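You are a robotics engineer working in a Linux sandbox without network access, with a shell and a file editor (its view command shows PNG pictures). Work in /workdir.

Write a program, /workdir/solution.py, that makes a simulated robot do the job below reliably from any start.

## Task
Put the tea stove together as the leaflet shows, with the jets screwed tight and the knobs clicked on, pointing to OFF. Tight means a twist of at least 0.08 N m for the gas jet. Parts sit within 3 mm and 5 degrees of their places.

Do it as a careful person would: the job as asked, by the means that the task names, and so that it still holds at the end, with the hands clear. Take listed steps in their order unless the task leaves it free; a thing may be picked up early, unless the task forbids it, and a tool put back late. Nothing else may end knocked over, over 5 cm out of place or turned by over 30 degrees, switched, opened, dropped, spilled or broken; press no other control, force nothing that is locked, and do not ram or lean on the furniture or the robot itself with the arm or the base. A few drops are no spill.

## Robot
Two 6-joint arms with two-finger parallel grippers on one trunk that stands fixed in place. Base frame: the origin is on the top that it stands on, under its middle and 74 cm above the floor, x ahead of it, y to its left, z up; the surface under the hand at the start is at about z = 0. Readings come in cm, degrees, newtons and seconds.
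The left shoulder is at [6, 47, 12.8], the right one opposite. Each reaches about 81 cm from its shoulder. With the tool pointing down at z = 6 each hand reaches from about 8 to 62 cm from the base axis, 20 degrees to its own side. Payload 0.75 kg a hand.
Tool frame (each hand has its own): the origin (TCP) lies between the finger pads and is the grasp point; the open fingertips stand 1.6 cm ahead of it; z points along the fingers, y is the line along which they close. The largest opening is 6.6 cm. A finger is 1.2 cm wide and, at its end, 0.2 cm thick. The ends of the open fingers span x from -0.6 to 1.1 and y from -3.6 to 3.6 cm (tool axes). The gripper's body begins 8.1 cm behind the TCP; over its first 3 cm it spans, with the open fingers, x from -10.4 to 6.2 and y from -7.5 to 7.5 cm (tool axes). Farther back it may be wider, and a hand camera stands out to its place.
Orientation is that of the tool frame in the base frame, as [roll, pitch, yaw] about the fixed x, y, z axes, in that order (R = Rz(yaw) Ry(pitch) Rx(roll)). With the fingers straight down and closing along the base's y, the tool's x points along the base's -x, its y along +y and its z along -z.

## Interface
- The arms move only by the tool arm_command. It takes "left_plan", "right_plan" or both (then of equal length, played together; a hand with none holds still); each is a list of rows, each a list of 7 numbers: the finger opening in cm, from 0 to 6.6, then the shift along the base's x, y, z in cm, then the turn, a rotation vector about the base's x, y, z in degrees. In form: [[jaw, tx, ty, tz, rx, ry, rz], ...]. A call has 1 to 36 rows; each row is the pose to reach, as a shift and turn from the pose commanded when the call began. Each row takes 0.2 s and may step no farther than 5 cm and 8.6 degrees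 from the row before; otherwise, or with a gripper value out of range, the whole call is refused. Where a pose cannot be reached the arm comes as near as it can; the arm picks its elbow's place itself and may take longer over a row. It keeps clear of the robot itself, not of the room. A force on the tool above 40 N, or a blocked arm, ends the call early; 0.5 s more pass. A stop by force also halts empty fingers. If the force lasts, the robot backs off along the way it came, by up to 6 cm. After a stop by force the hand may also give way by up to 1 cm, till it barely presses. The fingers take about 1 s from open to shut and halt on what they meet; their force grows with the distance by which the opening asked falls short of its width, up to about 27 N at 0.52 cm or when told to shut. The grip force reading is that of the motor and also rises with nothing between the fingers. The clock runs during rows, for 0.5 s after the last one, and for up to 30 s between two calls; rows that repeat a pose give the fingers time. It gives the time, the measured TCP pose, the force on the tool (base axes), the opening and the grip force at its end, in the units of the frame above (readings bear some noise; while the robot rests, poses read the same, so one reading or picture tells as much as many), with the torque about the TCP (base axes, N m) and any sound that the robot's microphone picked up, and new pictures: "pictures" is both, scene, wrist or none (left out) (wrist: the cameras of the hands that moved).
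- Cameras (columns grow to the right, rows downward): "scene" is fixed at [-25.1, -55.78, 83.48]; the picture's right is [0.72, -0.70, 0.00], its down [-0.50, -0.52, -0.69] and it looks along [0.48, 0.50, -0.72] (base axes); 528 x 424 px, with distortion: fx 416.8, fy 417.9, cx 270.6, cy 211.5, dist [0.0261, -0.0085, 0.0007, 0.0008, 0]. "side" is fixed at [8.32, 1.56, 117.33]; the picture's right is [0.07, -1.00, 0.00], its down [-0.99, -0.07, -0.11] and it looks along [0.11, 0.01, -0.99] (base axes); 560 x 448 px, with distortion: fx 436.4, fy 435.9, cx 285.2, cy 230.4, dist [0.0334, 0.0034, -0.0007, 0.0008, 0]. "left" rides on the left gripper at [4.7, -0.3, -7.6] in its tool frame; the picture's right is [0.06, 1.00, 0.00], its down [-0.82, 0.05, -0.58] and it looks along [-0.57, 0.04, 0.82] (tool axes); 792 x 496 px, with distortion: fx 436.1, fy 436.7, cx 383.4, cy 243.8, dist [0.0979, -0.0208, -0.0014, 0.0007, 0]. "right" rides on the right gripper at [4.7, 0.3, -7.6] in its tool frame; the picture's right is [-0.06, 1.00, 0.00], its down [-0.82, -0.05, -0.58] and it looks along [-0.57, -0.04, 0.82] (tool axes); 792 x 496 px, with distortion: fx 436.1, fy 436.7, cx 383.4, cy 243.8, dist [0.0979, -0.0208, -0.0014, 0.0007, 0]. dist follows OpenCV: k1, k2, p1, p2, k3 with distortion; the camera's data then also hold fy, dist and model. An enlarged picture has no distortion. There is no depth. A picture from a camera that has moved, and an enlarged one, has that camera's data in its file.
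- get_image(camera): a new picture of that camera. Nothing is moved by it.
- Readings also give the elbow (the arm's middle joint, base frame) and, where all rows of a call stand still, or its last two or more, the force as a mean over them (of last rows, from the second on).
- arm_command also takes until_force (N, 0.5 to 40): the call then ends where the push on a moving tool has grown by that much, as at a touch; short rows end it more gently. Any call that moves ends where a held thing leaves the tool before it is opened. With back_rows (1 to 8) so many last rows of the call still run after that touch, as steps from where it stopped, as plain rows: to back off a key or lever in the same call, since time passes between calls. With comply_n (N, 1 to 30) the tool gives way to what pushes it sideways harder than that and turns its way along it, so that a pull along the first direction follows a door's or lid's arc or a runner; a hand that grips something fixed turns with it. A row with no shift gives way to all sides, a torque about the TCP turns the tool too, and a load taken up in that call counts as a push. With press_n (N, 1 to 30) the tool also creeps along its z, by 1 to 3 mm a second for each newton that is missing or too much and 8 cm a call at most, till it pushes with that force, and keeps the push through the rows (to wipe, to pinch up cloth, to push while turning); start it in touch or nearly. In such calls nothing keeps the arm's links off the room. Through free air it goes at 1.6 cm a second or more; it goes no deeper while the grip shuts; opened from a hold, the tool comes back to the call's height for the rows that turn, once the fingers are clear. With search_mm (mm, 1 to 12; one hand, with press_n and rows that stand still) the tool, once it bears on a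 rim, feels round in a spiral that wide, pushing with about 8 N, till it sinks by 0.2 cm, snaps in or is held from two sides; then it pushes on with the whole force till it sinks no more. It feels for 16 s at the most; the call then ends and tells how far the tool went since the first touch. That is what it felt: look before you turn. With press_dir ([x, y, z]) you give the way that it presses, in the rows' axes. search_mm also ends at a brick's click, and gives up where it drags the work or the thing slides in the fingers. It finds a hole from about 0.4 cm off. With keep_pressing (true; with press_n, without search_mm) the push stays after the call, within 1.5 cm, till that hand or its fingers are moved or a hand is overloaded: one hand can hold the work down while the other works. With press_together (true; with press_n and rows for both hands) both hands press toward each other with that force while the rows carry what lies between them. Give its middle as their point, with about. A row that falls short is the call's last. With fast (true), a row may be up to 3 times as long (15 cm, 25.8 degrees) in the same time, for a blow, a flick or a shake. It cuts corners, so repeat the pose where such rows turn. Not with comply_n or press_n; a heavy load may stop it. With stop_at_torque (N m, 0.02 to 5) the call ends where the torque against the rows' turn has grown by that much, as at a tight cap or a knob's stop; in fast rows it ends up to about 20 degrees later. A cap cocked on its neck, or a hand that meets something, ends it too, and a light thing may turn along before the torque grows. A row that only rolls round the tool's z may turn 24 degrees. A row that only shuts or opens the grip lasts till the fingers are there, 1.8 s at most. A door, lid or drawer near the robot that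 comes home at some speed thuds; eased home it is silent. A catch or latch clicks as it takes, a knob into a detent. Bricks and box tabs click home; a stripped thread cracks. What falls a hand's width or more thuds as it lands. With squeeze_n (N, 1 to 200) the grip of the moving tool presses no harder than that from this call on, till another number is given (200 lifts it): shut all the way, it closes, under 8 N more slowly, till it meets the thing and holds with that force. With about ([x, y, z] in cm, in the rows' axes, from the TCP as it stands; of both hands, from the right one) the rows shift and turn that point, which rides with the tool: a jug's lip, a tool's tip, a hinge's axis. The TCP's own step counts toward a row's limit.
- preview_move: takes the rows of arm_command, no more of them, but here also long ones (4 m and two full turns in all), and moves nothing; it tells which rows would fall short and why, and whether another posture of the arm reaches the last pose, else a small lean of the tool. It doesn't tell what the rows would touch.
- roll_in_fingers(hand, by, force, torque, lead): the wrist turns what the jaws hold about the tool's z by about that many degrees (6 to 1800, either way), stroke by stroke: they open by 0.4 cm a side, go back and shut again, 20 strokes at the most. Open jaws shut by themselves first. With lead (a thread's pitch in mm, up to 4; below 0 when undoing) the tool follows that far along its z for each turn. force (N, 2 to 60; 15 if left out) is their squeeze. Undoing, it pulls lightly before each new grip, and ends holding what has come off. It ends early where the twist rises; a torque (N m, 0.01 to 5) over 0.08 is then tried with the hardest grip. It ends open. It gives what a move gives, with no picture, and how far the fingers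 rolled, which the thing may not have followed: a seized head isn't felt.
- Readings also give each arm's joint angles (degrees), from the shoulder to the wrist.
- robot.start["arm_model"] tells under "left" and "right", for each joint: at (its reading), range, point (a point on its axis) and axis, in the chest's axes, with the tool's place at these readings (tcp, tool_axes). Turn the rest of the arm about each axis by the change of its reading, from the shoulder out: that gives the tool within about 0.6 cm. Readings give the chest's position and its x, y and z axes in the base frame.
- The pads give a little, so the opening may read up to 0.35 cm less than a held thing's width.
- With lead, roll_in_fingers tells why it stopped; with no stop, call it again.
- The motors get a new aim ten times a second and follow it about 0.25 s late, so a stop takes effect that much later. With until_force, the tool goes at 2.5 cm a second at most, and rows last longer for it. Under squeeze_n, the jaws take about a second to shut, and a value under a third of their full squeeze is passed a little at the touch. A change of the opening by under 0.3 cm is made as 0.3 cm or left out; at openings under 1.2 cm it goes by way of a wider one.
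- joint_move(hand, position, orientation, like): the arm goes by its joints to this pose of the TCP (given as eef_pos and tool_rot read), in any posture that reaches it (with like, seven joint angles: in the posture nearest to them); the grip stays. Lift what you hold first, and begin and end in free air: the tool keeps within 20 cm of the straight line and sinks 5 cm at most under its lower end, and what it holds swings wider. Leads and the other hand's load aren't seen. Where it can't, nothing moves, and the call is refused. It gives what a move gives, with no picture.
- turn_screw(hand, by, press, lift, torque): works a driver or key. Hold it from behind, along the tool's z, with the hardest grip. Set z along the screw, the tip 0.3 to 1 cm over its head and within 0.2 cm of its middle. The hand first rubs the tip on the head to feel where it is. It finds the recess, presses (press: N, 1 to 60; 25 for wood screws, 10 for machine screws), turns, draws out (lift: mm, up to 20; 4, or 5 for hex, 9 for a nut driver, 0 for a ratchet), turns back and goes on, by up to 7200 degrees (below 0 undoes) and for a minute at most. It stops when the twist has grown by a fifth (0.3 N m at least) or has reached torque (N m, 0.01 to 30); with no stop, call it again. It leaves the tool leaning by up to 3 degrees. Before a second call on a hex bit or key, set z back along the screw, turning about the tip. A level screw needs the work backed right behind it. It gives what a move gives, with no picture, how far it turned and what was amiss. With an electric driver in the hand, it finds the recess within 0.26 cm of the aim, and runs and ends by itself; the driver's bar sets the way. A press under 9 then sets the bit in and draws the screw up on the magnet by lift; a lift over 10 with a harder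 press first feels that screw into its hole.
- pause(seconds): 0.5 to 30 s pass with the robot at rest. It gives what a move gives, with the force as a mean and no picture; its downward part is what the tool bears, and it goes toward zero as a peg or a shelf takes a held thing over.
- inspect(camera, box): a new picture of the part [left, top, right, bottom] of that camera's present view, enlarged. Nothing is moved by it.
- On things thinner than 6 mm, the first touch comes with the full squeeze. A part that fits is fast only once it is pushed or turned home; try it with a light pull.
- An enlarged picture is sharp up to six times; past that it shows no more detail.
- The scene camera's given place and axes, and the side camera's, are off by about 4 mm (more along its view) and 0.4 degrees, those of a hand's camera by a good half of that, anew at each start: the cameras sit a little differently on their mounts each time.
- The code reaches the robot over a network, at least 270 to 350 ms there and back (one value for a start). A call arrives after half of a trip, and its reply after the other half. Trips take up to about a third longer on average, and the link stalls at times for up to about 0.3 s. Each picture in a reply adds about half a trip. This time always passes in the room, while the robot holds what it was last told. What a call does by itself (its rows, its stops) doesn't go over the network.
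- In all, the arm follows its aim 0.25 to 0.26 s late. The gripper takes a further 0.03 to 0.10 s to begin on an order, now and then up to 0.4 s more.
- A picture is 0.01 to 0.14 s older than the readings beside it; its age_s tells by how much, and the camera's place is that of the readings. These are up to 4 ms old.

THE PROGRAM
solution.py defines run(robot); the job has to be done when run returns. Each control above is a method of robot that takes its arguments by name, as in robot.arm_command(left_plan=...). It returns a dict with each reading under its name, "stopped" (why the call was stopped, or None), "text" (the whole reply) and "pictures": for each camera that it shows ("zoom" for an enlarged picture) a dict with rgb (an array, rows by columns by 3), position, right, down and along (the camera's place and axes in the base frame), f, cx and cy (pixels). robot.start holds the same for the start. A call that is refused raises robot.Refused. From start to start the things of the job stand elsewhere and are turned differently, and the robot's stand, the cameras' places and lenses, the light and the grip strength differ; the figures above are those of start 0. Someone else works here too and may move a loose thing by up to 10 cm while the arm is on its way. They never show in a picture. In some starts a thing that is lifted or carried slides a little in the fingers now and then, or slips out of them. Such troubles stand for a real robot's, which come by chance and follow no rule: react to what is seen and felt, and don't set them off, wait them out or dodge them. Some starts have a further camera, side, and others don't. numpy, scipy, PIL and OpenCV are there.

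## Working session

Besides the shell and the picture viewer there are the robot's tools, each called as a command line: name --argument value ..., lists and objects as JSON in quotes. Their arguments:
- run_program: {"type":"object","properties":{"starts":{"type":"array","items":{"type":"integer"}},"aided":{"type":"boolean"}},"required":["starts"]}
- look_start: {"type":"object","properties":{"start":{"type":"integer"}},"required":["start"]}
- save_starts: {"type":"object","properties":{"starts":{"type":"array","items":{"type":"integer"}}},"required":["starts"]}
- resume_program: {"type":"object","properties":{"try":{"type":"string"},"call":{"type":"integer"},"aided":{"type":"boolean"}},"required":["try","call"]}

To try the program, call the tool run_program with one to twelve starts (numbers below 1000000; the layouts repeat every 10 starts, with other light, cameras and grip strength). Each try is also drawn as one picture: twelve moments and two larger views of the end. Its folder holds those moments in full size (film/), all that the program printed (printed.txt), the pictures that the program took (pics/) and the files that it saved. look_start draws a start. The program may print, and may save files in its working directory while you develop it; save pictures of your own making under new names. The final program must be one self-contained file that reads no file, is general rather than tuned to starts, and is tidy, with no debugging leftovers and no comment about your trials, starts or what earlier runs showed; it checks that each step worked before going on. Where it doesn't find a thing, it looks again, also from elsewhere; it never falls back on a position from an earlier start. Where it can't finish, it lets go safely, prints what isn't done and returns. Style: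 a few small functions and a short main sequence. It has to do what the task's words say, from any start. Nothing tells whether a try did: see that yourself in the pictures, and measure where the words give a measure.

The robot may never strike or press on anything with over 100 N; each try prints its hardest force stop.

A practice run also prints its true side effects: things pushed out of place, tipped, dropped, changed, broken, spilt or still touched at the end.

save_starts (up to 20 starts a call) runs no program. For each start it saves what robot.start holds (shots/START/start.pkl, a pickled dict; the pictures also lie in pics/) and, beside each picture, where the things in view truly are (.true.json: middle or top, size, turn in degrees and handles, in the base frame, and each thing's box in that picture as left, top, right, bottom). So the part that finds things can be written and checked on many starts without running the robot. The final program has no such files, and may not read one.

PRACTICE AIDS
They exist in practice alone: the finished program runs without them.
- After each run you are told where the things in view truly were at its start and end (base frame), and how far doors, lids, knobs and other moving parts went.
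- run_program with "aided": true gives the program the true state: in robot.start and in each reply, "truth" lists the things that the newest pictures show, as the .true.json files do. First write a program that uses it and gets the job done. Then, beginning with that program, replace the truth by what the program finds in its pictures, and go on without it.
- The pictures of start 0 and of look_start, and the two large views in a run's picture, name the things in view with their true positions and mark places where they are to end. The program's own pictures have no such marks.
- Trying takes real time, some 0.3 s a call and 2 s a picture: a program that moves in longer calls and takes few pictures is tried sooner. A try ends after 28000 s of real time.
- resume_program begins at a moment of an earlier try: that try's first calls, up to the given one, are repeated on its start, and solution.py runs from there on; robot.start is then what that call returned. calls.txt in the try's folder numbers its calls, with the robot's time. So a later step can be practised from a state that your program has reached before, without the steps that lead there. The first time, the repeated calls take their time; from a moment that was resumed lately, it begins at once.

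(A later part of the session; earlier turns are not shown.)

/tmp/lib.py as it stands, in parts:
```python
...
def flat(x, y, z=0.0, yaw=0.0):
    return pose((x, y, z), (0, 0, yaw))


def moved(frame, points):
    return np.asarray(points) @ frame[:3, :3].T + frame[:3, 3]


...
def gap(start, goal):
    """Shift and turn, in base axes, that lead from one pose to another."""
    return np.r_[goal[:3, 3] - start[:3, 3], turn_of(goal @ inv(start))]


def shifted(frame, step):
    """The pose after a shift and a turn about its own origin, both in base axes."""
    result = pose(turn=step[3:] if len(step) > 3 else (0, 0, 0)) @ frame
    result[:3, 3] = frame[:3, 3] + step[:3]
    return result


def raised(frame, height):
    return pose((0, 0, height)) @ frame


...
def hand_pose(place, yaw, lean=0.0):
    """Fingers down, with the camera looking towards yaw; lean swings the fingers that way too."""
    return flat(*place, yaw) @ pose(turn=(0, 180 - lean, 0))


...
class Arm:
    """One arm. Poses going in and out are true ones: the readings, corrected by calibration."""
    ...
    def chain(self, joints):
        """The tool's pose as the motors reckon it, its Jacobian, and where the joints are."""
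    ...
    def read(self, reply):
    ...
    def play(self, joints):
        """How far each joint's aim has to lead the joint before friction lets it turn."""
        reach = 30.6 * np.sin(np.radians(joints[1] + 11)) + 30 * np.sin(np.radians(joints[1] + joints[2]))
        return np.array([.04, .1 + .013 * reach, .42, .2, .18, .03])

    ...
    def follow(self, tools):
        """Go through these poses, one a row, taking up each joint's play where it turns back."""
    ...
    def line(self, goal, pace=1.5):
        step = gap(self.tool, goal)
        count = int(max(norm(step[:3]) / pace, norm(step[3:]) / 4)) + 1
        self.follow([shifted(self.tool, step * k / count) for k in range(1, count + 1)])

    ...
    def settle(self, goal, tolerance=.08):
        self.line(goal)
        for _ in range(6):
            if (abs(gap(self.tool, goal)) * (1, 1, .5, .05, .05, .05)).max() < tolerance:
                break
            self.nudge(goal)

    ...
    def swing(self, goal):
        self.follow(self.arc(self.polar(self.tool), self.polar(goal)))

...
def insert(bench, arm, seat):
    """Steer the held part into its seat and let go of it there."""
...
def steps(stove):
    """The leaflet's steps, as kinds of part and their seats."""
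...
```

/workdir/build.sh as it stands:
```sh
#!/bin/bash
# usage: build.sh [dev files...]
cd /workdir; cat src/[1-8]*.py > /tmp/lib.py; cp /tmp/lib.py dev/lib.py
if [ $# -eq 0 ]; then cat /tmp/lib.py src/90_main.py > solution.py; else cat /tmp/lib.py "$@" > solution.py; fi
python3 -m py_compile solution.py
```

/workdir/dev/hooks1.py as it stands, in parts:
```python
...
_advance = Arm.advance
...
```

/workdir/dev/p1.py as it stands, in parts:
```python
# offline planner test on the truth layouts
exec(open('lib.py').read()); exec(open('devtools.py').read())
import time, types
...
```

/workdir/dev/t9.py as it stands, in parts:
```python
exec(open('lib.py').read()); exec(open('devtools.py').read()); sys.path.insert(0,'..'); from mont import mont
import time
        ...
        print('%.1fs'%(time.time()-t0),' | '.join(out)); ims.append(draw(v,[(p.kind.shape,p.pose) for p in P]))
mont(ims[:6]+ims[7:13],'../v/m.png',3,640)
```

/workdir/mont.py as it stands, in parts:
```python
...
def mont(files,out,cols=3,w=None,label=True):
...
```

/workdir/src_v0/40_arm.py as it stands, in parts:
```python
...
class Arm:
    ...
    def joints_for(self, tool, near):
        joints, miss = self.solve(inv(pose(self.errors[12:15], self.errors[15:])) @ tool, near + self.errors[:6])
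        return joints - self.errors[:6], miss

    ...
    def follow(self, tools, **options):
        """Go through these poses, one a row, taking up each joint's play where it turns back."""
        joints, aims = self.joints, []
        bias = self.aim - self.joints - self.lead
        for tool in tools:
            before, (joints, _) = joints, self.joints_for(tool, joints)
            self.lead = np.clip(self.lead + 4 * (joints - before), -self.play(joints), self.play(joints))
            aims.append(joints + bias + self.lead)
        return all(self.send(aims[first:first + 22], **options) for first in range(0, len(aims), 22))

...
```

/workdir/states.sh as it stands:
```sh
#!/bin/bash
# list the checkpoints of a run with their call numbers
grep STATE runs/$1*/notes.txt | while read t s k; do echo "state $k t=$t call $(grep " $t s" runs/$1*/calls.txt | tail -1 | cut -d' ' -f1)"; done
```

View /workdir/v/m.png

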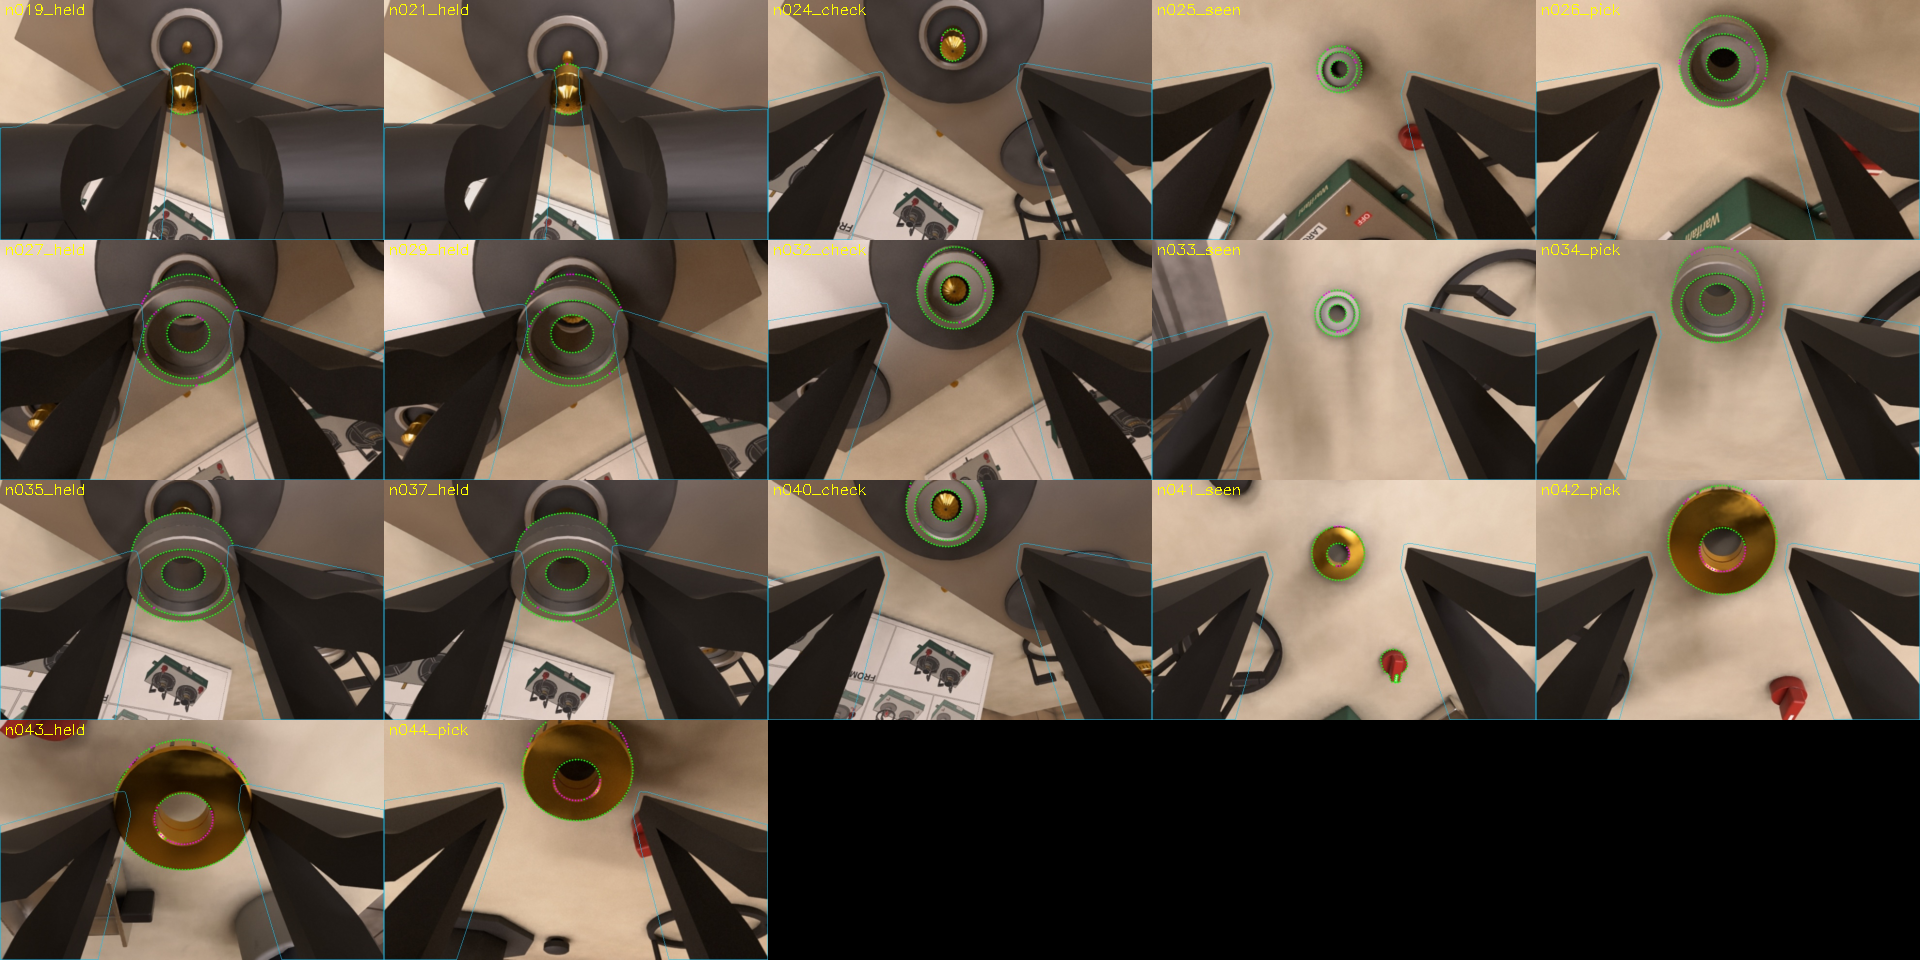

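```bash
cd /workdir/runs/020_start1; python3 - <<'E'
import pickle, numpy as np
np.set_printoptions(precision=2, suppress=True, linewidth=220)
S=pickle.load(open('steps.pkl','rb'))
for s in S:
    if 682<s['t']<695 or 900<s['t']<920: print(s['t'], s['joints'], s['aim'], s['tool'][:3,3], s['force'], s['opening'], s['text'].split('\n')[-1][:90] if 'stopped' in s['text'] else '')
E
grep -E " (692.2|912.4|902.5) s" calls.txt; cd ../..; ./states.sh 020
```

```text
683.0 [51.04 41.22 52.97 -0.3  79.65  6.41] [51.07 41.5  50.66 -0.32 81.08  6.41] [41.92 -3.64  9.32] [6.5 8.6 2.6] 1.44 
684.0 [51.06 41.56 51.61 -0.4  80.68  6.44] [51.23 40.83 51.72 -0.4  80.74  6.58] [42.03 -3.54  9.71] [-10.6 -15.3  -2.7] 1.44 
685.0 [51.04 41.73 52.69 -0.38 79.64  6.43] [51.1  42.05 49.76 -0.36 81.92  6.44] [41.99 -3.59  8.99] [5.6 7.6 3.1] 1.44 
686.0 [51.05 41.8  52.7   0.02 79.5   6.47] [51.06 41.84 51.37 -0.32 80.83  6.43] [41.9  -3.47  8.9 ] [3.1 3.3 1.7] 1.44 
687.1 [50.95 41.75 53.4   0.03 78.86  6.36] [51.   41.8  51.68  0.16 80.41  6.37] [41.95 -3.57  8.59] [4.9 6.4 3.8] 1.44 
688.1 [50.92 41.81 53.36  0.03 78.83  6.34] [50.82 41.83 51.95  0.18 80.12  6.2 ] [41.98 -3.57  8.55] [4.8 7.5 3. ] 1.44 
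689.1 [50.85 41.79 53.68  0.02 78.44  6.36] [50.82 41.9  52.17  0.17 79.87  6.23] [42.05 -3.61  8.41] [5.1 6.  3.6] 1.44 
690.1 [50.85 41.79 53.71  0.02 78.41  6.36] [50.82 41.96 52.39  0.17 79.61  6.24] [42.05 -3.61  8.39] [-2.3 -2.6  0.9] 1.44 
691.1 [50.83 41.73 54.08  0.11 77.98  6.33] [50.82 42.   52.6   0.16 79.36  6.27] [42.04 -3.59  8.26] [5.4 6.1 6.7] 1.44 
692.2 [50.83 41.73 54.08  0.11 77.98  6.33] [50.82 42.04 52.82  0.16 79.1   6.27] [42.04 -3.59  8.26] [ -9.2 -11.9  -2.6] 1.44 
693.4 [50.74 41.78 53.98  0.37 77.99  0.22] [50.78 41.73 53.05  0.26 78.9   6.23] [42.06 -3.56  8.27] [6.2 8.5 3.3] 1.48 stopped in row 3 (right hand): the torque grew by the amount asked; the commanded pose is 
900.3 [83.74 43.62 53.52  2.16 69.59 12.6 ] [43.89  4.53 94.58  2.27 71.44  7.72] [ 12.43 -11.96   6.62] [-1.6 16.4 -0.3] 6.59 
901.3 [83.52 44.56 54.14  2.04 67.02 12.58] [84.38 43.1  54.67  1.04 67.2  12.94] [ 12.76 -12.43   5.47] [ 0.3 -1.8  4.1] 6.59 
902.5 [83.47 44.57 54.23  2.05 66.93 12.53] [83.96 43.83 56.57  0.77 64.16 13.34] [ 12.8  -12.42   5.42] [ 0.7 -0.8  4.2] 6.59 
903.7 [83.3  45.3  54.31  2.1  66.49 11.86] [83.96 43.83 56.57  0.77 64.16 13.34] [ 12.96 -12.42   4.65] [-1.4 16.4  0.8] 6.59 
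904.7 [83.3  45.73 53.81  2.12 66.55 11.75] [83.6  44.98 55.33  1.53 63.85 11.71] [ 12.97 -12.55   4.49] [-1.5 17.1  1.3] 6.59 
905.7 [83.2  45.86 54.42  2.18 65.91 11.62] [83.51 45.32 55.01  1.56 63.83 11.57] [ 13.05 -12.48   4.04] [ 1.2 -9.6  1.7] 6.59 
906.8 [83.13 45.85 52.71  2.55 67.46 11.56] [83.41 44.92 55.78  1.59 63.75 11.46] [ 13.02 -12.7    4.95] [-0.8  4.4 -3.2] 6.59 
907.8 [83.04 45.24 55.06  2.54 65.44 11.38] [83.39 44.3  54.3   1.62 64.87 11.44] [ 13.09 -12.45   4.35] [  1.9 -22.3  -1.7] 6.59 
908.8 [83.04 45.11 55.31  2.57 65.31 11.26] [83.28 43.01 56.53  1.63 63.38 11.35] [ 13.08 -12.4    4.34] [ 0.5 -3.7  3.1] 6.59 
909.8 [83.04 46.93 55.3   2.56 64.84 11.31] [83.37 44.87 56.61  1.58 62.93 11.45] [ 13.08 -12.26   2.51] [-1.4 13.1  0.8] 6.59 
910.8 [83.02 47.5  54.64  2.63 64.71 11.24] [83.4  47.01 55.76  1.53 62.59 11.55] [ 13.11 -12.5    2.3 ] [-1.9 18.  -0.5] 6.59 
912.4 [83.03 47.68 54.33  2.82 64.71 11.17] [83.44 47.52 55.13  1.64 62.46 11.6 ] [ 13.05 -12.62   2.3 ] [0.1 1.1 2.2] 5.66 
914.2 [83.04 47.3  52.81  2.61 67.66 11.24] [83.44 47.52 55.13  1.64 62.46 11.6 ] [ 13.08 -12.36   3.37] [ 0.  -4.2 -8.1] 5.66 
915.7 [82.98 46.18 48.79  2.55 72.72 11.32] [83.36 44.79 53.29  1.67 65.74 11.52] [ 13.15 -12.46   6.56] [ 0.1 -5.5 -6.3] 5.7 
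917.0 [82.8  45.89 48.29  2.8  73.05 11.06] [83.32 43.44 49.73  1.73 70.65 11.47] [ 13.26 -12.56   7.12] [ 0.7  1.3 -0.3] 0.0 stopped in row 1 (left hand): the held thing left the tool; the commanded pose is now the 
366 692.2 s arm_command
504 902.5 s arm_command
513 912.4 s arm_command
state 0 t=259.9 call 97
state 1 t=505.6 call 250
state 2 t=700.0 call 371
state 3 t=763.6 call 414
state 4 t=830.4 call 459
```

```bash
cd /workdir/dev; cat > f1.py <<'E'
exec(open('lib.py').read()); exec(open('devtools.py').read())
import types, re
import matplotlib; matplotlib.use('Agg'); import matplotlib.pyplot as plt
robot=types.SimpleNamespace(start=pickle.load(open('../shots/1/start.pkl','rb')))
S=pickle.load(open('../runs/020_start1/steps.pkl','rb'))
fig,ax=plt.subplots(4,6,figsize=(22,13))
for n,name in enumerate(('left','right')):
    arm=Arm(robot,name); L=[s for s in S if s['arm']==name]; R=[]
    for p,s,nx in zip(L,L[1:],L[2:]):
        tq=np.array(eval(re.search(name+r'_wrist_torque: (.*)',s['text']).group(1)))
        _,J,_=arm.chain(s['joints'])
        tau=-(np.degrees(J[:3].T@s['force'])/100+J[3:].T@tq)
        q=s['joints']; reach=30.6*np.sin(np.radians(q[1]+11))+30*np.sin(np.radians(q[1]+q[2]))
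        R.append(np.r_[tau,nx['aim']-q,q-p['joints'],reach,arm.play(q)])
    R=np.array(R)
    for j in range(6):
        ax[2*n,j].scatter(R[:,j],R[:,6+j],c=R[:,18],s=8); ax[2*n,j].set_title('%s J%d lag vs tau'%(name,j+1)); ax[2*n,j].grid(); ax[2*n,j].set_ylim(-2.5,2.5)
        mv=abs(R[:,12+j])>.15
        ax[2*n+1,j].scatter(R[mv,18],R[mv,j],c=np.sign(R[mv,12+j]),s=10,cmap='bwr'); ax[2*n+1,j].grid(); ax[2*n+1,j].set_title('tau when moved vs reach')
plt.tight_layout(); plt.savefig('../v/m.png',dpi=80)
E
python3 f1.py
```

```text
Traceback (most recent call last):
  File "/workdir/dev/f1.py", line 3, in <module>
    import matplotlib; matplotlib.use('Agg'); import matplotlib.pyplot as plt
    ^^^^^^^^^^^^^^^^^
ModuleNotFoundError: No module named 'matplotlib'
```

View /workdir/v/m.png

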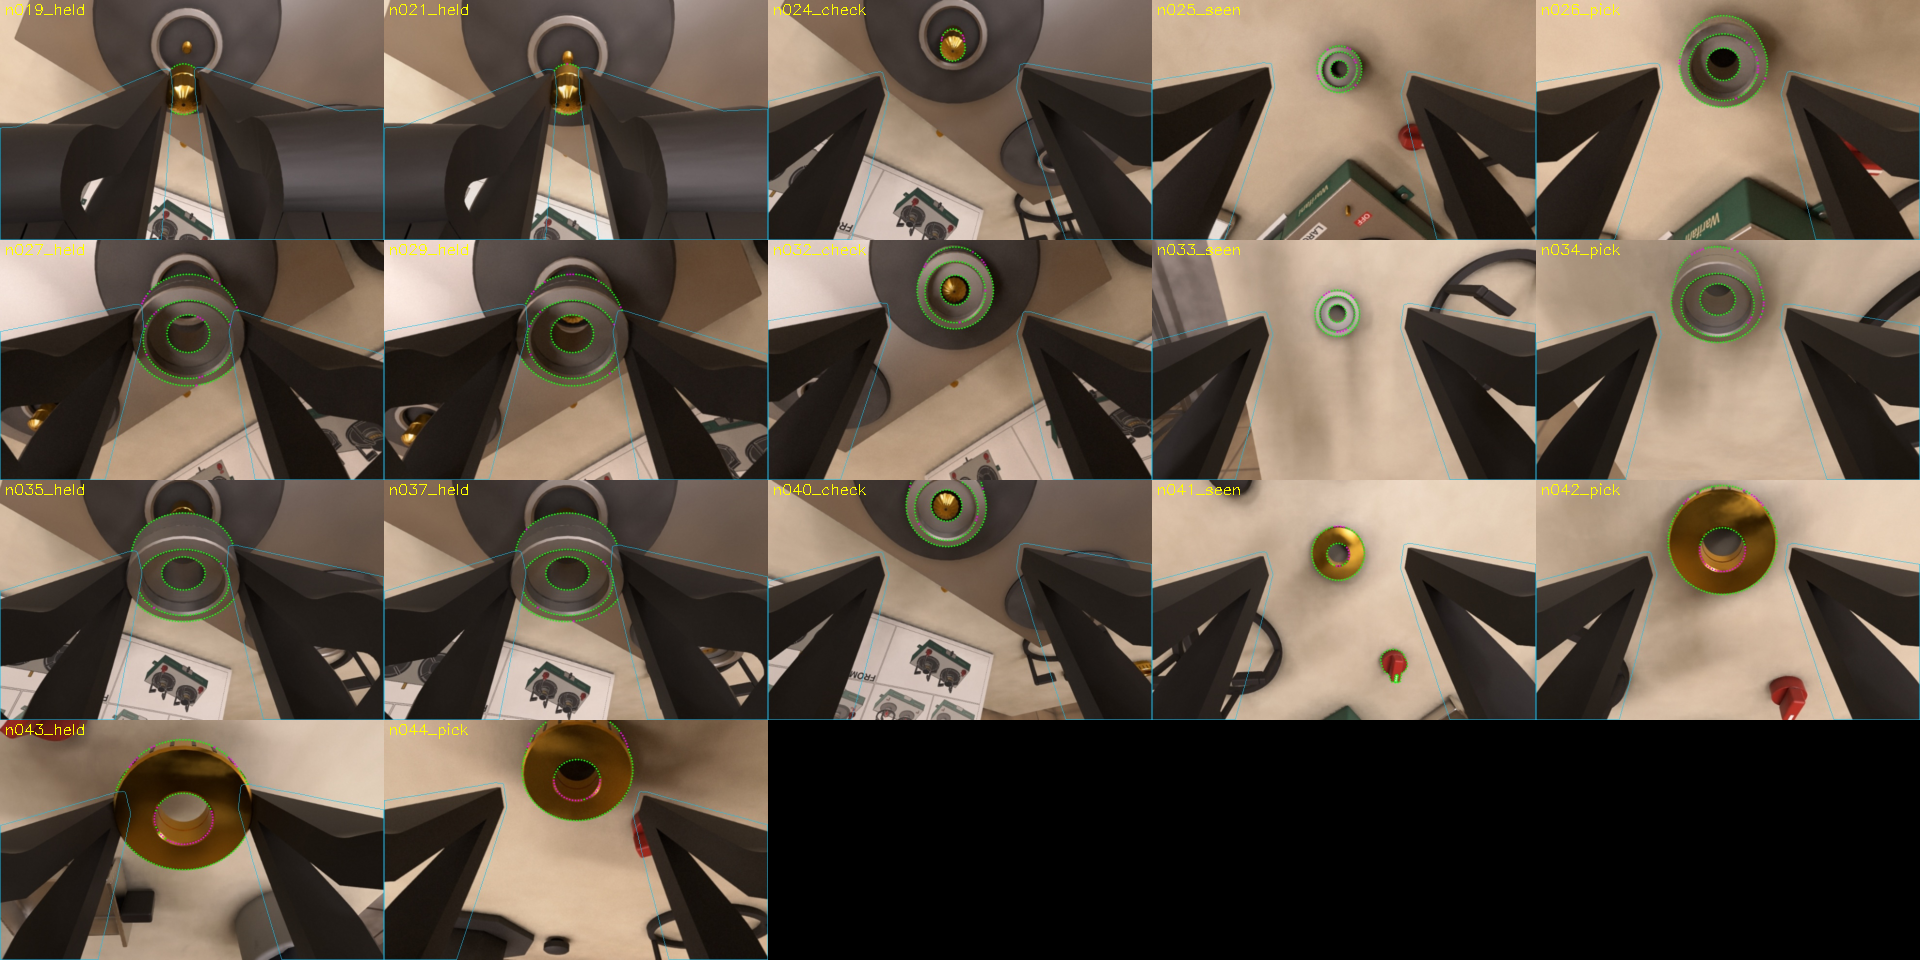

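```bash
cd /workdir/dev; cat >> devtools.py <<'E'
def scatter(x, y, c, title, size=(300, 230), ylim=None):
    im = np.full((size[1], size[0], 3), 255, np.uint8)
    if len(x) < 2: return im
    (x0, x1), (y0, y1) = np.percentile(x, (0.5, 99.5)), ylim or np.percentile(y, (0.5, 99.5))
    U = lambda v: int(10 + (v - x0) / (x1 - x0 + 1e-9) * (size[0] - 20)); V = lambda v: int(size[1] - 16 - (v - y0) / (y1 - y0 + 1e-9) * (size[1] - 36))
    cv2.line(im, (U(0), 0), (U(0), 999), (200, 200, 200)); cv2.line(im, (0, V(0)), (999, V(0)), (200, 200, 200))
    col = cv2.applyColorMap(((c - c.min()) / (np.ptp(c) + 1e-9) * 255).astype(np.uint8)[:, None], cv2.COLORMAP_JET)[:, 0]
    for a, b, k in zip(x, y, col): cv2.circle(im, (U(a), V(b)), 2, tuple(map(int, k)), -1)
    cv2.putText(im, title, (3, 12), 0, .42, 0); cv2.putText(im, 'x %.2f..%.2f y %.2f..%.2f' % (x0, x1, y0, y1), (3, size[1] - 3), 0, .4, 0); cv2.rectangle(im, (0, 0), size, 0)
    return im
E
python3 - <<'E'
s=open('f1.py').read()
s=s.replace("import matplotlib; matplotlib.use('Agg'); import matplotlib.pyplot as plt","sys.path.insert(0,'..'); from mont import mont").replace("fig,ax=plt.subplots(4,6,figsize=(22,13))","ims=[]")
s=s[:s.index("    for j in range(6):")]+'''    ims+=[scatter(R[:,j],R[:,6+j],R[:,18],'%s J%d lag vs tau'%(name,j+1),ylim=(-2.5,2.5)) for j in range(6)]
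    mv=abs(R[:,12:18])>.15
    ims+=[scatter(R[mv[:,j],18],R[mv[:,j],j],np.sign(R[mv[:,j],12+j]),'tau moved vs reach') for j in range(6)]
mont(ims,'../v/m.png',6)
'''
open('f1.py','w').write(s)
E
python3 f1.py
```

```text
(no output)
```

View /workdir/v/m.png

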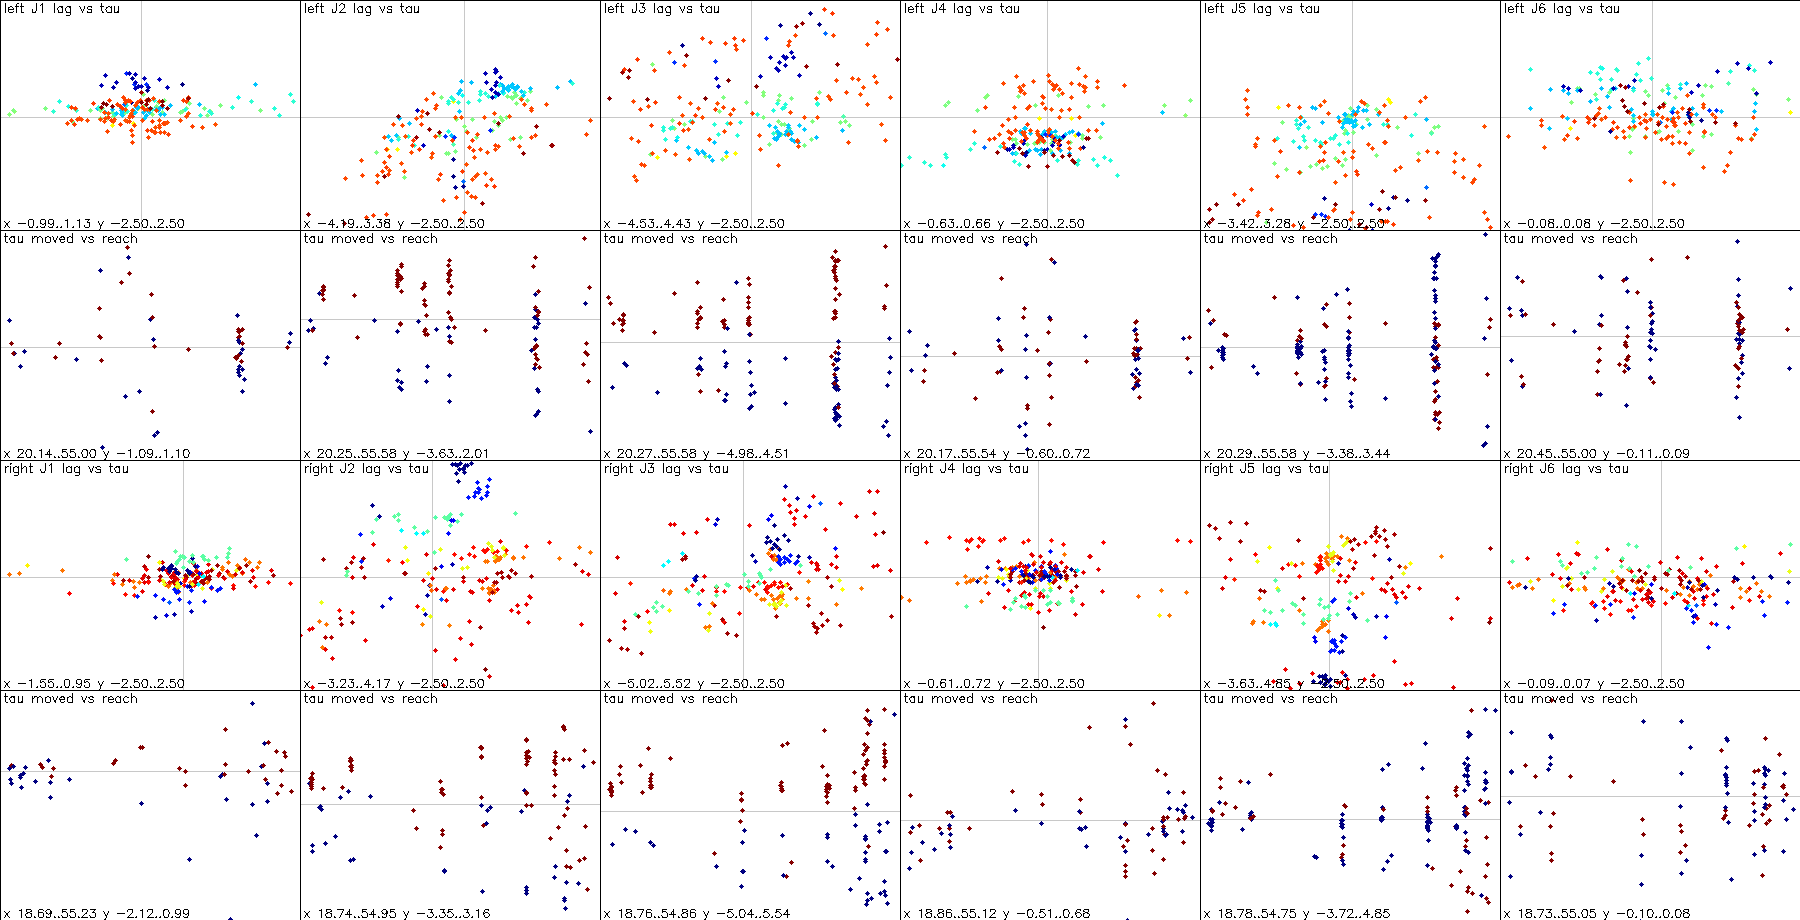

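```bash
cd /workdir/dev; python3 - <<'E'
s=open('f1.py').read()
s=s.replace("        q=s['joints'];","""        T,_,P=arm.chain(s['joints']); w=moved(T,(0,0,-20)); Jw=np.cross(J[3:].T,w-np.array(P)); tau[:3]=-(Jw[:3]@s['force'])/100; tau[3:]=-J[3:,3:].T@tq
        q=s['joints'];""")
s=s.replace("R[:,j],R[:,6+j],R[:,18],'%s J%d lag vs tau'","np.diff(R[:,j])[sm],np.diff(R[:,6+j])[sm],R[1:,18][sm],'%s J%d dlag vs dtau'").replace("    ims+=[scatter(np.diff","    sm=abs(R[1:,12:18]).max(1)<2\n    ims+=[scatter(np.diff")
open('f1.py','w').write(s)
E
python3 f1.py
```

```text
(no output)
```

View /workdir/v/m.png

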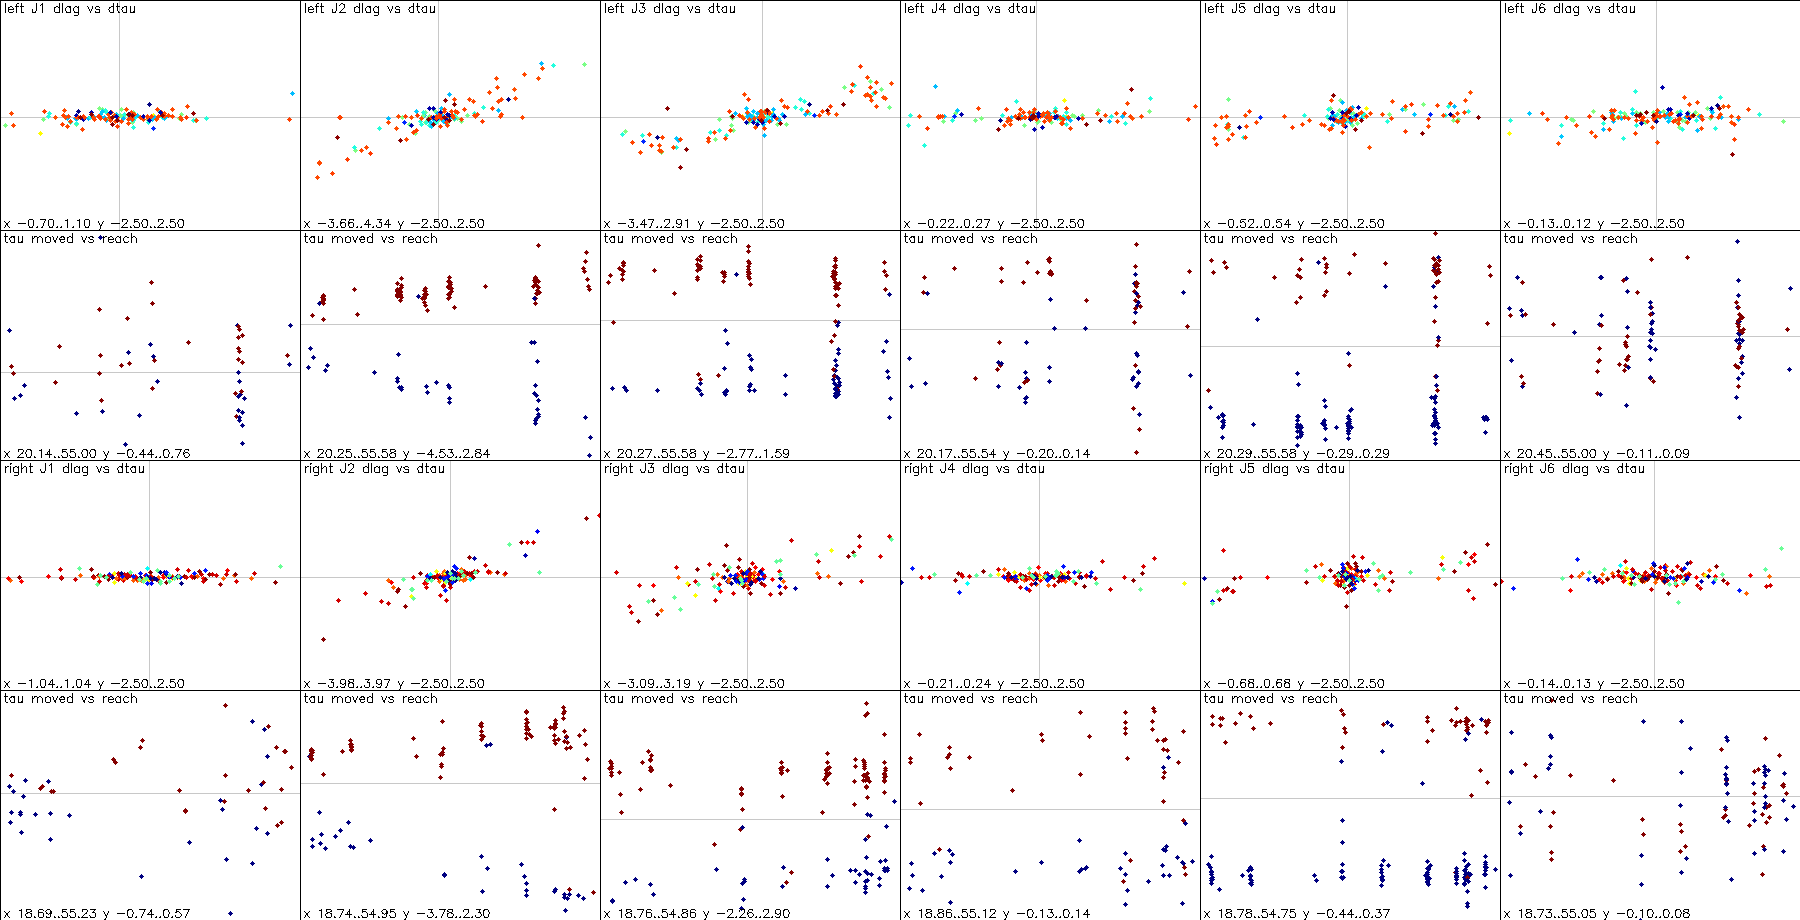

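```bash
cd /workdir/dev; cat > f2.py <<'E'
exec(open('lib.py').read()); exec(open('devtools.py').read())
import types, re
robot=types.SimpleNamespace(start=pickle.load(open('../shots/1/start.pkl','rb')))
def tau_of(arm,q,F,tq):
    T,J,P=arm.chain(q); w=moved(T,(0,0,-20)); Jw=np.cross(J[3:].T,w-np.array(P))
    return -np.r_[Jw[:3]@F/100, J[3:,3:].T@tq]
def series(run,name):
    if os.path.exists(run+'/steps.pkl'):
        L=[s for s in pickle.load(open(run+'/steps.pkl','rb')) if s['arm']==name]
        return [(s['joints'],nx['aim'],s['force'],np.array(eval(re.search(name+r'_wrist_torque: (.*)',s['text']).group(1)))) for s,nx in zip(L,L[1:]) if nx['aim'] is not None]
    D=pickle.load(open(run+'/log.pkl','rb')); L=D['log'] if isinstance(D,dict) else D
    return [(l['joints'],l['aim'],np.array(l['r'][name+'_wrist_force']),np.array(l['r'][name+'_wrist_torque'])) for l in L if l['arm']==name]
if __name__=='__main__':
  for run in sys.argv[1:]:
    for name in ('left','right'):
        arm=Arm(robot,name)
        try: S=series(run,name)
        except Exception as e: print(run,e); continue
        if len(S)<10: continue
        q=np.array([s[0] for s in S]); aim=np.array([s[1] for s in S]); tau=np.array([tau_of(arm,s[0],s[2],s[3]) for s in S])
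        reach=(30.6*np.sin(np.radians(q[:,1]+11))+30*np.sin(np.radians(q[:,1]+q[:,2])))[1:]; d=np.diff(q,axis=0); dl=np.diff(aim-q,axis=0); dt=np.diff(tau,axis=0); tau=tau[1:]; sm=abs(d).max(1)<1.5
        o='%s %s n%d'%(run[8:],name,len(S))
        for j in (1,2,3,4):
            up,dn=d[:,j]>.3,d[:,j]<-.3
            if j==1:
                f=lambda m: np.polyfit(reach[m]-40,tau[m,j],1) if m.sum()>3 else np.zeros(2)
                o+=' | J2 +%s -%s'%(f(up),f(dn))
            else: o+=' | J%d %.2f %.2f'%(j+1,np.median(tau[up,j]),np.median(tau[dn,j]))
            big=sm&(abs(dt[:,j])>(1 if j<3 else .15))
            o+=' k%.2f'%(1/np.median(dl[big,j]/dt[big,j])) if big.sum()>3 else ''
        print(o)
E
python3 f2.py ../runs/0{06,07,08,09,10,11,12,13,14,20}* 2>/dev/null
```

```text
../runs/006_start3 [Errno 2] No such file or directory: '../runs/006_start3/log.pkl'
../runs/006_start3 [Errno 2] No such file or directory: '../runs/006_start3/log.pkl'
007_start3 left n52 | J2 +[0.03 1.1 ] -[-0.04 -2.15] | J3 1.02 -1.26 | J4 0.09 -0.07 | J5 0.22 -0.22
007_start3 right n53 | J2 +[0.02 1.1 ] -[-0.04 -2.05] | J3 1.09 -1.33 | J4 0.12 -0.09 | J5 0.26 -0.21
008_start0 left n125 | J2 +[0.02 1.23] -[-0.03 -1.74] k3.32 | J3 1.17 -1.38 k4.44 | J4 0.11 -0.09 k1.39 | J5 0.27 -0.27 k1.70
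008_start0 right n129 | J2 +[0.02 1.3 ] -[-0.02 -1.78] k5.92 | J3 0.94 -1.08 k7.62 | J4 0.07 -0.07 k16.22 | J5 0.22 -0.23 k1.39
../runs/009_start0 [Errno 2] No such file or directory: '../runs/009_start0/log.pkl'
../runs/009_start0 [Errno 2] No such file or directory: '../runs/009_start0/log.pkl'
../runs/010_start0 [Errno 2] No such file or directory: '../runs/010_start0/log.pkl'
../runs/010_start0 [Errno 2] No such file or directory: '../runs/010_start0/log.pkl'
../runs/011_start0 [Errno 2] No such file or directory: '../runs/011_start0/log.pkl'
../runs/011_start0 [Errno 2] No such file or directory: '../runs/011_start0/log.pkl'
012_start1 left n35 | J2 +[0.02 1.2 ] -[-0.01 -1.15] | J3 1.22 -1.26 | J4 0.06 -0.03 | J5 0.23 -0.18
012_start1 right n28 | J2 +[-0.04  1.8 ] -[-0.   -1.09] | J3 1.13 -0.65 | J4 0.04 -0.09 | J5 0.32 -0.33
013_start1 left n151 | J2 +[0.   1.17] -[ 0.02 -1.08] k3.31 | J3 1.08 -1.36 k4.42 | J4 0.07 -0.07 | J5 0.23 -0.21 k3.33
013_start1 right n81 | J2 +[0.01 1.13] -[ 0.04 -0.15] k4.76 | J3 1.22 -1.45 k3.64 | J4 0.07 -0.03 | J5 0.31 -0.28 k1.65
014_start1 left n58 | J2 +[0.01 0.95] -[-0.03 -1.74] k2.42 | J3 0.99 -1.15 | J4 0.09 -0.05 | J5 0.22 -0.16 k1.17
014_start1 right n57 | J2 +[0.03 0.83] -[-0.02 -1.81] k2.70 | J3 0.71 -0.95 | J4 0.07 -0.06 k0.87 | J5 0.29 -0.29 k1.81
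020_start1 left n212 | J2 +[0.03 1.37] -[-0.07 -2.36] k4.08 | J3 1.03 -1.50 k4.09 | J4 0.07 -0.07 k102.57 | J5 0.22 -0.23 k2.50
020_start1 right n207 | J2 +[0.   1.13] -[-0.05 -2.33] k3.96 | J3 1.19 -1.50 k4.32 | J4 0.08 -0.08 k17.90 | J5 0.31 -0.31 k2.13
```

```bash
cd /workdir; cat > dev/x2.py <<'E'
def torques(self):
    tool, jacobian, points = self.chain(self.joints); axes = jacobian[3:].T
    levers = np.cross(axes, moved(tool, (0, 0, -20)) - np.array(points)) / 100
    return -np.r_[levers[:3] @ self.force, axes[3:] @ self.reply[self.name + "_wrist_torque"]]
MODE = [0]
def nudge(self, goal):
    step, joints, lead, aim, tau = gap(self.tool, goal), self.joints, self.lead, self.aim, torques(self)
    step[3:] -= np.clip(step[3:], -.6, .6)
    self.follow([shifted(self.tool, step)])
    turned, play = self.joints - joints, self.play(joints)
    book = lead + self.aim - aim - turned
    if MODE[0] >= 2: book = lead + (torques(self) - tau) / (5, 3, 3.3, .6, 1.4, .5)
    if MODE[0] == 0: self.lead = np.clip(np.where(abs(turned) > .1, np.sign(turned), book), -play, play)
    else: self.lead = np.clip(np.where((abs(turned) > .1) & (turned * book > 0), np.sign(turned), book), -play, play)
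Arm.nudge = nudge
_play = Arm.play
Arm.play = lambda self, joints: _play(self, joints) * (.75 if MODE[0] == 3 else 1)
def run(robot):
    arm = Arm(robot, 'left'); rng = np.random.default_rng(0); R = {}
    for r, lean in ((60, 12), (55, 4), (48, 0), (66, 24)):
        for k in range(3):
            off = rng.normal(0, .25, 3); goal = hand_pose((*(arm.shoulder[:2] + r * flat(0, 0, 0, -35)[:2, 0]), 10), -35 + rng.uniform(-50, 50) * (lean < 5), lean)
            for mode in range(4):
                MODE[0] = mode
                arm.swing(shifted(goal, np.r_[off[:2], 3.5])); n0 = len(STEPLOG)
                arm.settle(raised(goal, 2.2)); n = len(STEPLOG); _advance(arm, goal, force=30)
                E = np.array([gap(s['tool'], goal)[:3] for s in STEPLOG[n - 1:]]); xy = norm(E[:, :2], axis=1)
                R.setdefault((r, mode), []).append((n - n0, len(E) - 1, xy[-4:].mean(), xy.max(), np.diff(E[:, 2]).max(), E[-1, 2]))
    for key, v in R.items(): v = np.array(v); print(key, 'settle %.1f steps %.1f xy end %.3f max %.2f jump %.2f final' % (v[:, 0].mean(), v[:, 1].mean(), v[:, 2].mean(), v[:, 3].max(), v[:, 4].max()), v[:, 5])
E
./build.sh dev/hooks1.py dev/x2.py
```

```text
(no output)
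```

run_program --starts '[1,4]'

```text
start 1: the program crashed; ended at 492 s after 456 calls; force stops 0; side effects: none; picture: runs/021_start1/film.png
truly, at the start (base frame, cm): pan support middle [49.2, 31.7, 3.3], turned 128.0 degrees; mixer cup middle [20.2, 30.1, 1.5], turned 53.0 degrees; large flame crown middle [16.6, -31.2, 1.0], turned 156.0 degrees; large burner cap middle [53.6, 46.7, 0.9], turned -110.0 degrees; pan support middle [36.7, -29.4, 3.3], turned 100.0 degrees; mixer cup middle [34.6, -46.8, 1.5], turned -84.0 degrees; small flame crown middle [42.9, 52.3, 1.0], turned 62.0 degrees; small burner cap middle [20.3, -44.0, 0.9], turned 3.0 degrees; spill pan middle [19.0, -0.4, 1.3], turned -79.0 degrees; gas jet middle [23.7, 13.5, 0.8], turned -168.0 degrees; gas knob middle [33.2, 30.1, 1.3], turned -54.0 degrees; gas jet middle [54.4, -15.6, 0.8], turned -73.0 degrees; gas knob middle [19.7, -14.6, 1.3], turned -42.0 degrees
truly, at the end (base frame, cm): pan support middle [49.2, 31.7, 3.3], turned 128.0 degrees; mixer cup middle [20.2, 30.1, 1.5], turned 53.0 degrees; large flame crown middle [16.6, -31.2, 1.0], turned 156.0 degrees; large burner cap middle [53.6, 46.7, 0.9], turned -110.0 degrees; pan support middle [36.7, -29.4, 3.3], turned 100.0 degrees; mixer cup middle [34.6, -46.8, 1.5], turned -84.0 degrees; small flame crown middle [42.9, 52.3, 1.0], turned 62.0 degrees; small burner cap middle [20.3, -44.0, 0.9], turned 3.0 degrees; spill pan middle [19.0, -0.4, 1.3], turned -79.0 degrees; gas jet middle [23.7, 13.5, 0.8], turned -168.0 degrees; gas knob middle [33.2, 30.1, 1.3], turned -54.0 degrees; gas jet middle [54.4, -15.6, 0.8], turned -73.0 degrees; gas knob middle [19.7, -14.6, 1.3], turned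 -42.0 degrees; leaflet middle [73.3, 6.8, 13.3], turned -82.0 degrees
Traceback (most recent call last):
  File "solution.py", line 1215, in run
    arm.settle(raised(goal, 2.2)); n = len(STEPLOG); _advance(arm, goal, force=30)
    ~~~~~~~~~~^^^^^^^^^^^^^^^^^^^
  File "solution.py", line 643, in settle
    self.nudge(goal)
    ~~~~~~~~~~^^^^^^
  File "solution.py", line 1198, in nudge
    self.follow([shifted(self.tool, step)])
    ~~~~~~~~~~~^^^^^^^^^^^^^^^^^^^^^^^^^^^^
  File "solution.py", line 623, in follow
    self.send(aims[first:first + 22])
    ~~~~~~~~~^^^^^^^^^^^^^^^^^^^^^^^^
  File "solution.py", line 607, in send
    self.read(self.robot.arm_command(**{self.name + "_plan": rows + rows[-1:] * rest}, **options))
              ~~~~~~~~~~~~~~~~~~~~~~^^^^^^^^^^^^^^^^^^^^^^^^^^^^^^^^^^^^^^^^^^^^^^^^^^^^^^^^^^^^^
Refused: row 1 steps farther than a row can; nothing moved

start 4: the program crashed; ended at 486 s after 429 calls; force stops 0; side effects: none; picture: runs/021_start4/film.png
truly, at the start (base frame, cm): pan support middle [40.1, 27.5, 3.3], turned -163.0 degrees; mixer cup middle [12.6, 19.4, 1.5], turned -110.0 degrees; large flame crown middle [18.6, -31.0, 1.0], turned 174.0 degrees; large burner cap middle [42.0, 43.6, 0.9], turned -11.0 degrees; pan support middle [41.2, -28.8, 3.3], turned -82.0 degrees; mixer cup middle [38.4, -46.5, 1.5], turned 124.0 degrees; small flame crown middle [29.0, 50.7, 1.0], turned -166.0 degrees; small burner cap middle [20.0, -16.8, 0.9], turned 31.0 degrees; spill pan middle [15.7, 1.0, 1.3], turned -171.0 degrees; gas jet middle [17.3, 13.2, 0.8], turned 3.0 degrees; gas knob middle [8.7, -14.8, 1.3], turned 177.0 degrees; gas jet middle [26.9, -34.3, 0.8], turned -91.0 degrees; gas knob middle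 [12.7, -22.8, 1.3], turned -39.0 degrees
truly, at the end (base frame, cm): pan support middle [40.1, 27.5, 3.3], turned -163.0 degrees; mixer cup middle [12.6, 19.4, 1.5], turned -110.0 degrees; large flame crown middle [18.6, -31.0, 1.0], turned 174.0 degrees; large burner cap middle [42.0, 43.6, 0.9], turned -11.0 degrees; pan support middle [41.2, -28.8, 3.3], turned -82.0 degrees; mixer cup middle [38.4, -46.5, 1.5], turned 124.0 degrees; small flame crown middle [29.0, 50.7, 1.0], turned -166.0 degrees; small burner cap middle [20.0, -16.8, 0.9], turned 31.0 degrees; spill pan middle [15.7, 1.0, 1.3], turned -171.0 degrees; gas jet middle [17.3, 13.2, 0.8], turned 3.0 degrees; gas knob middle [8.7, -14.8, 1.3], turned 177.0 degrees; gas jet middle [26.9, -34.3, 0.8], turned -91.0 degrees; gas knob middle [12.7, -22.8, 1.3], turned -39.0 degrees; leaflet middle [65.8, -9.5, 13.3], turned -107.0 degrees
Traceback (most recent call last):
  File "solution.py", line 1215, in run
    arm.settle(raised(goal, 2.2)); n = len(STEPLOG); _advance(arm, goal, force=30)
    ~~~~~~~~~~^^^^^^^^^^^^^^^^^^^
  File "solution.py", line 643, in settle
    self.nudge(goal)
    ~~~~~~~~~~^^^^^^
  File "solution.py", line 1198, in nudge
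    self.follow([shifted(self.tool, step)])
    ~~~~~~~~~~~^^^^^^^^^^^^^^^^^^^^^^^^^^^^
  File "solution.py", line 623, in follow
    self.send(aims[first:first + 22])
    ~~~~~~~~~^^^^^^^^^^^^^^^^^^^^^^^^
  File "solution.py", line 607, in send
    self.read(self.robot.arm_command(**{self.name + "_plan": rows + rows[-1:] * rest}, **options))
              ~~~~~~~~~~~~~~~~~~~~~~^^^^^^^^^^^^^^^^^^^^^^^^^^^^^^^^^^^^^^^^^^^^^^^^^^^^^^^^^^^^^
Refused: row 1 steps farther than a row can; nothing moved
```

```bash
cd /workdir; ls -l --time-style=full-iso runs/021_start*/notes.txt runs/021_start*/film.png; python3 - <<'E'
p='src/40_arm.py'; s=open(p).read()
s=s.replace('''            before, (joints, _) = joints, self.joints_for(tool, joints)
''','''            before, (joints, miss) = joints, self.joints_for(tool, joints)
            if miss > .3 or joints[2] < 15:  # beyond the stretched arm
                joints = before
''')
open(p,'w').write(s)
E
sed -i 's/(66, 24))/(63, 24))/' dev/x2.py; ./build.sh dev/hooks1.py dev/x2.py
```

```text
-rw-r--r-- 1 agent agent 1223190 1970-01-01 00:00:00.000000000 +0000 runs/021_start1/film.png
-rw-r--r-- 1 agent agent       0 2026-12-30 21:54:20.603808694 +0000 runs/021_start1/notes.txt
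-rw-r--r-- 1 agent agent 1169943 1970-01-01 00:00:00.000000000 +0000 runs/021_start4/film.png
-rw-r--r-- 1 agent agent       0 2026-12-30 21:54:21.027808714 +0000 runs/021_start4/notes.txt
```

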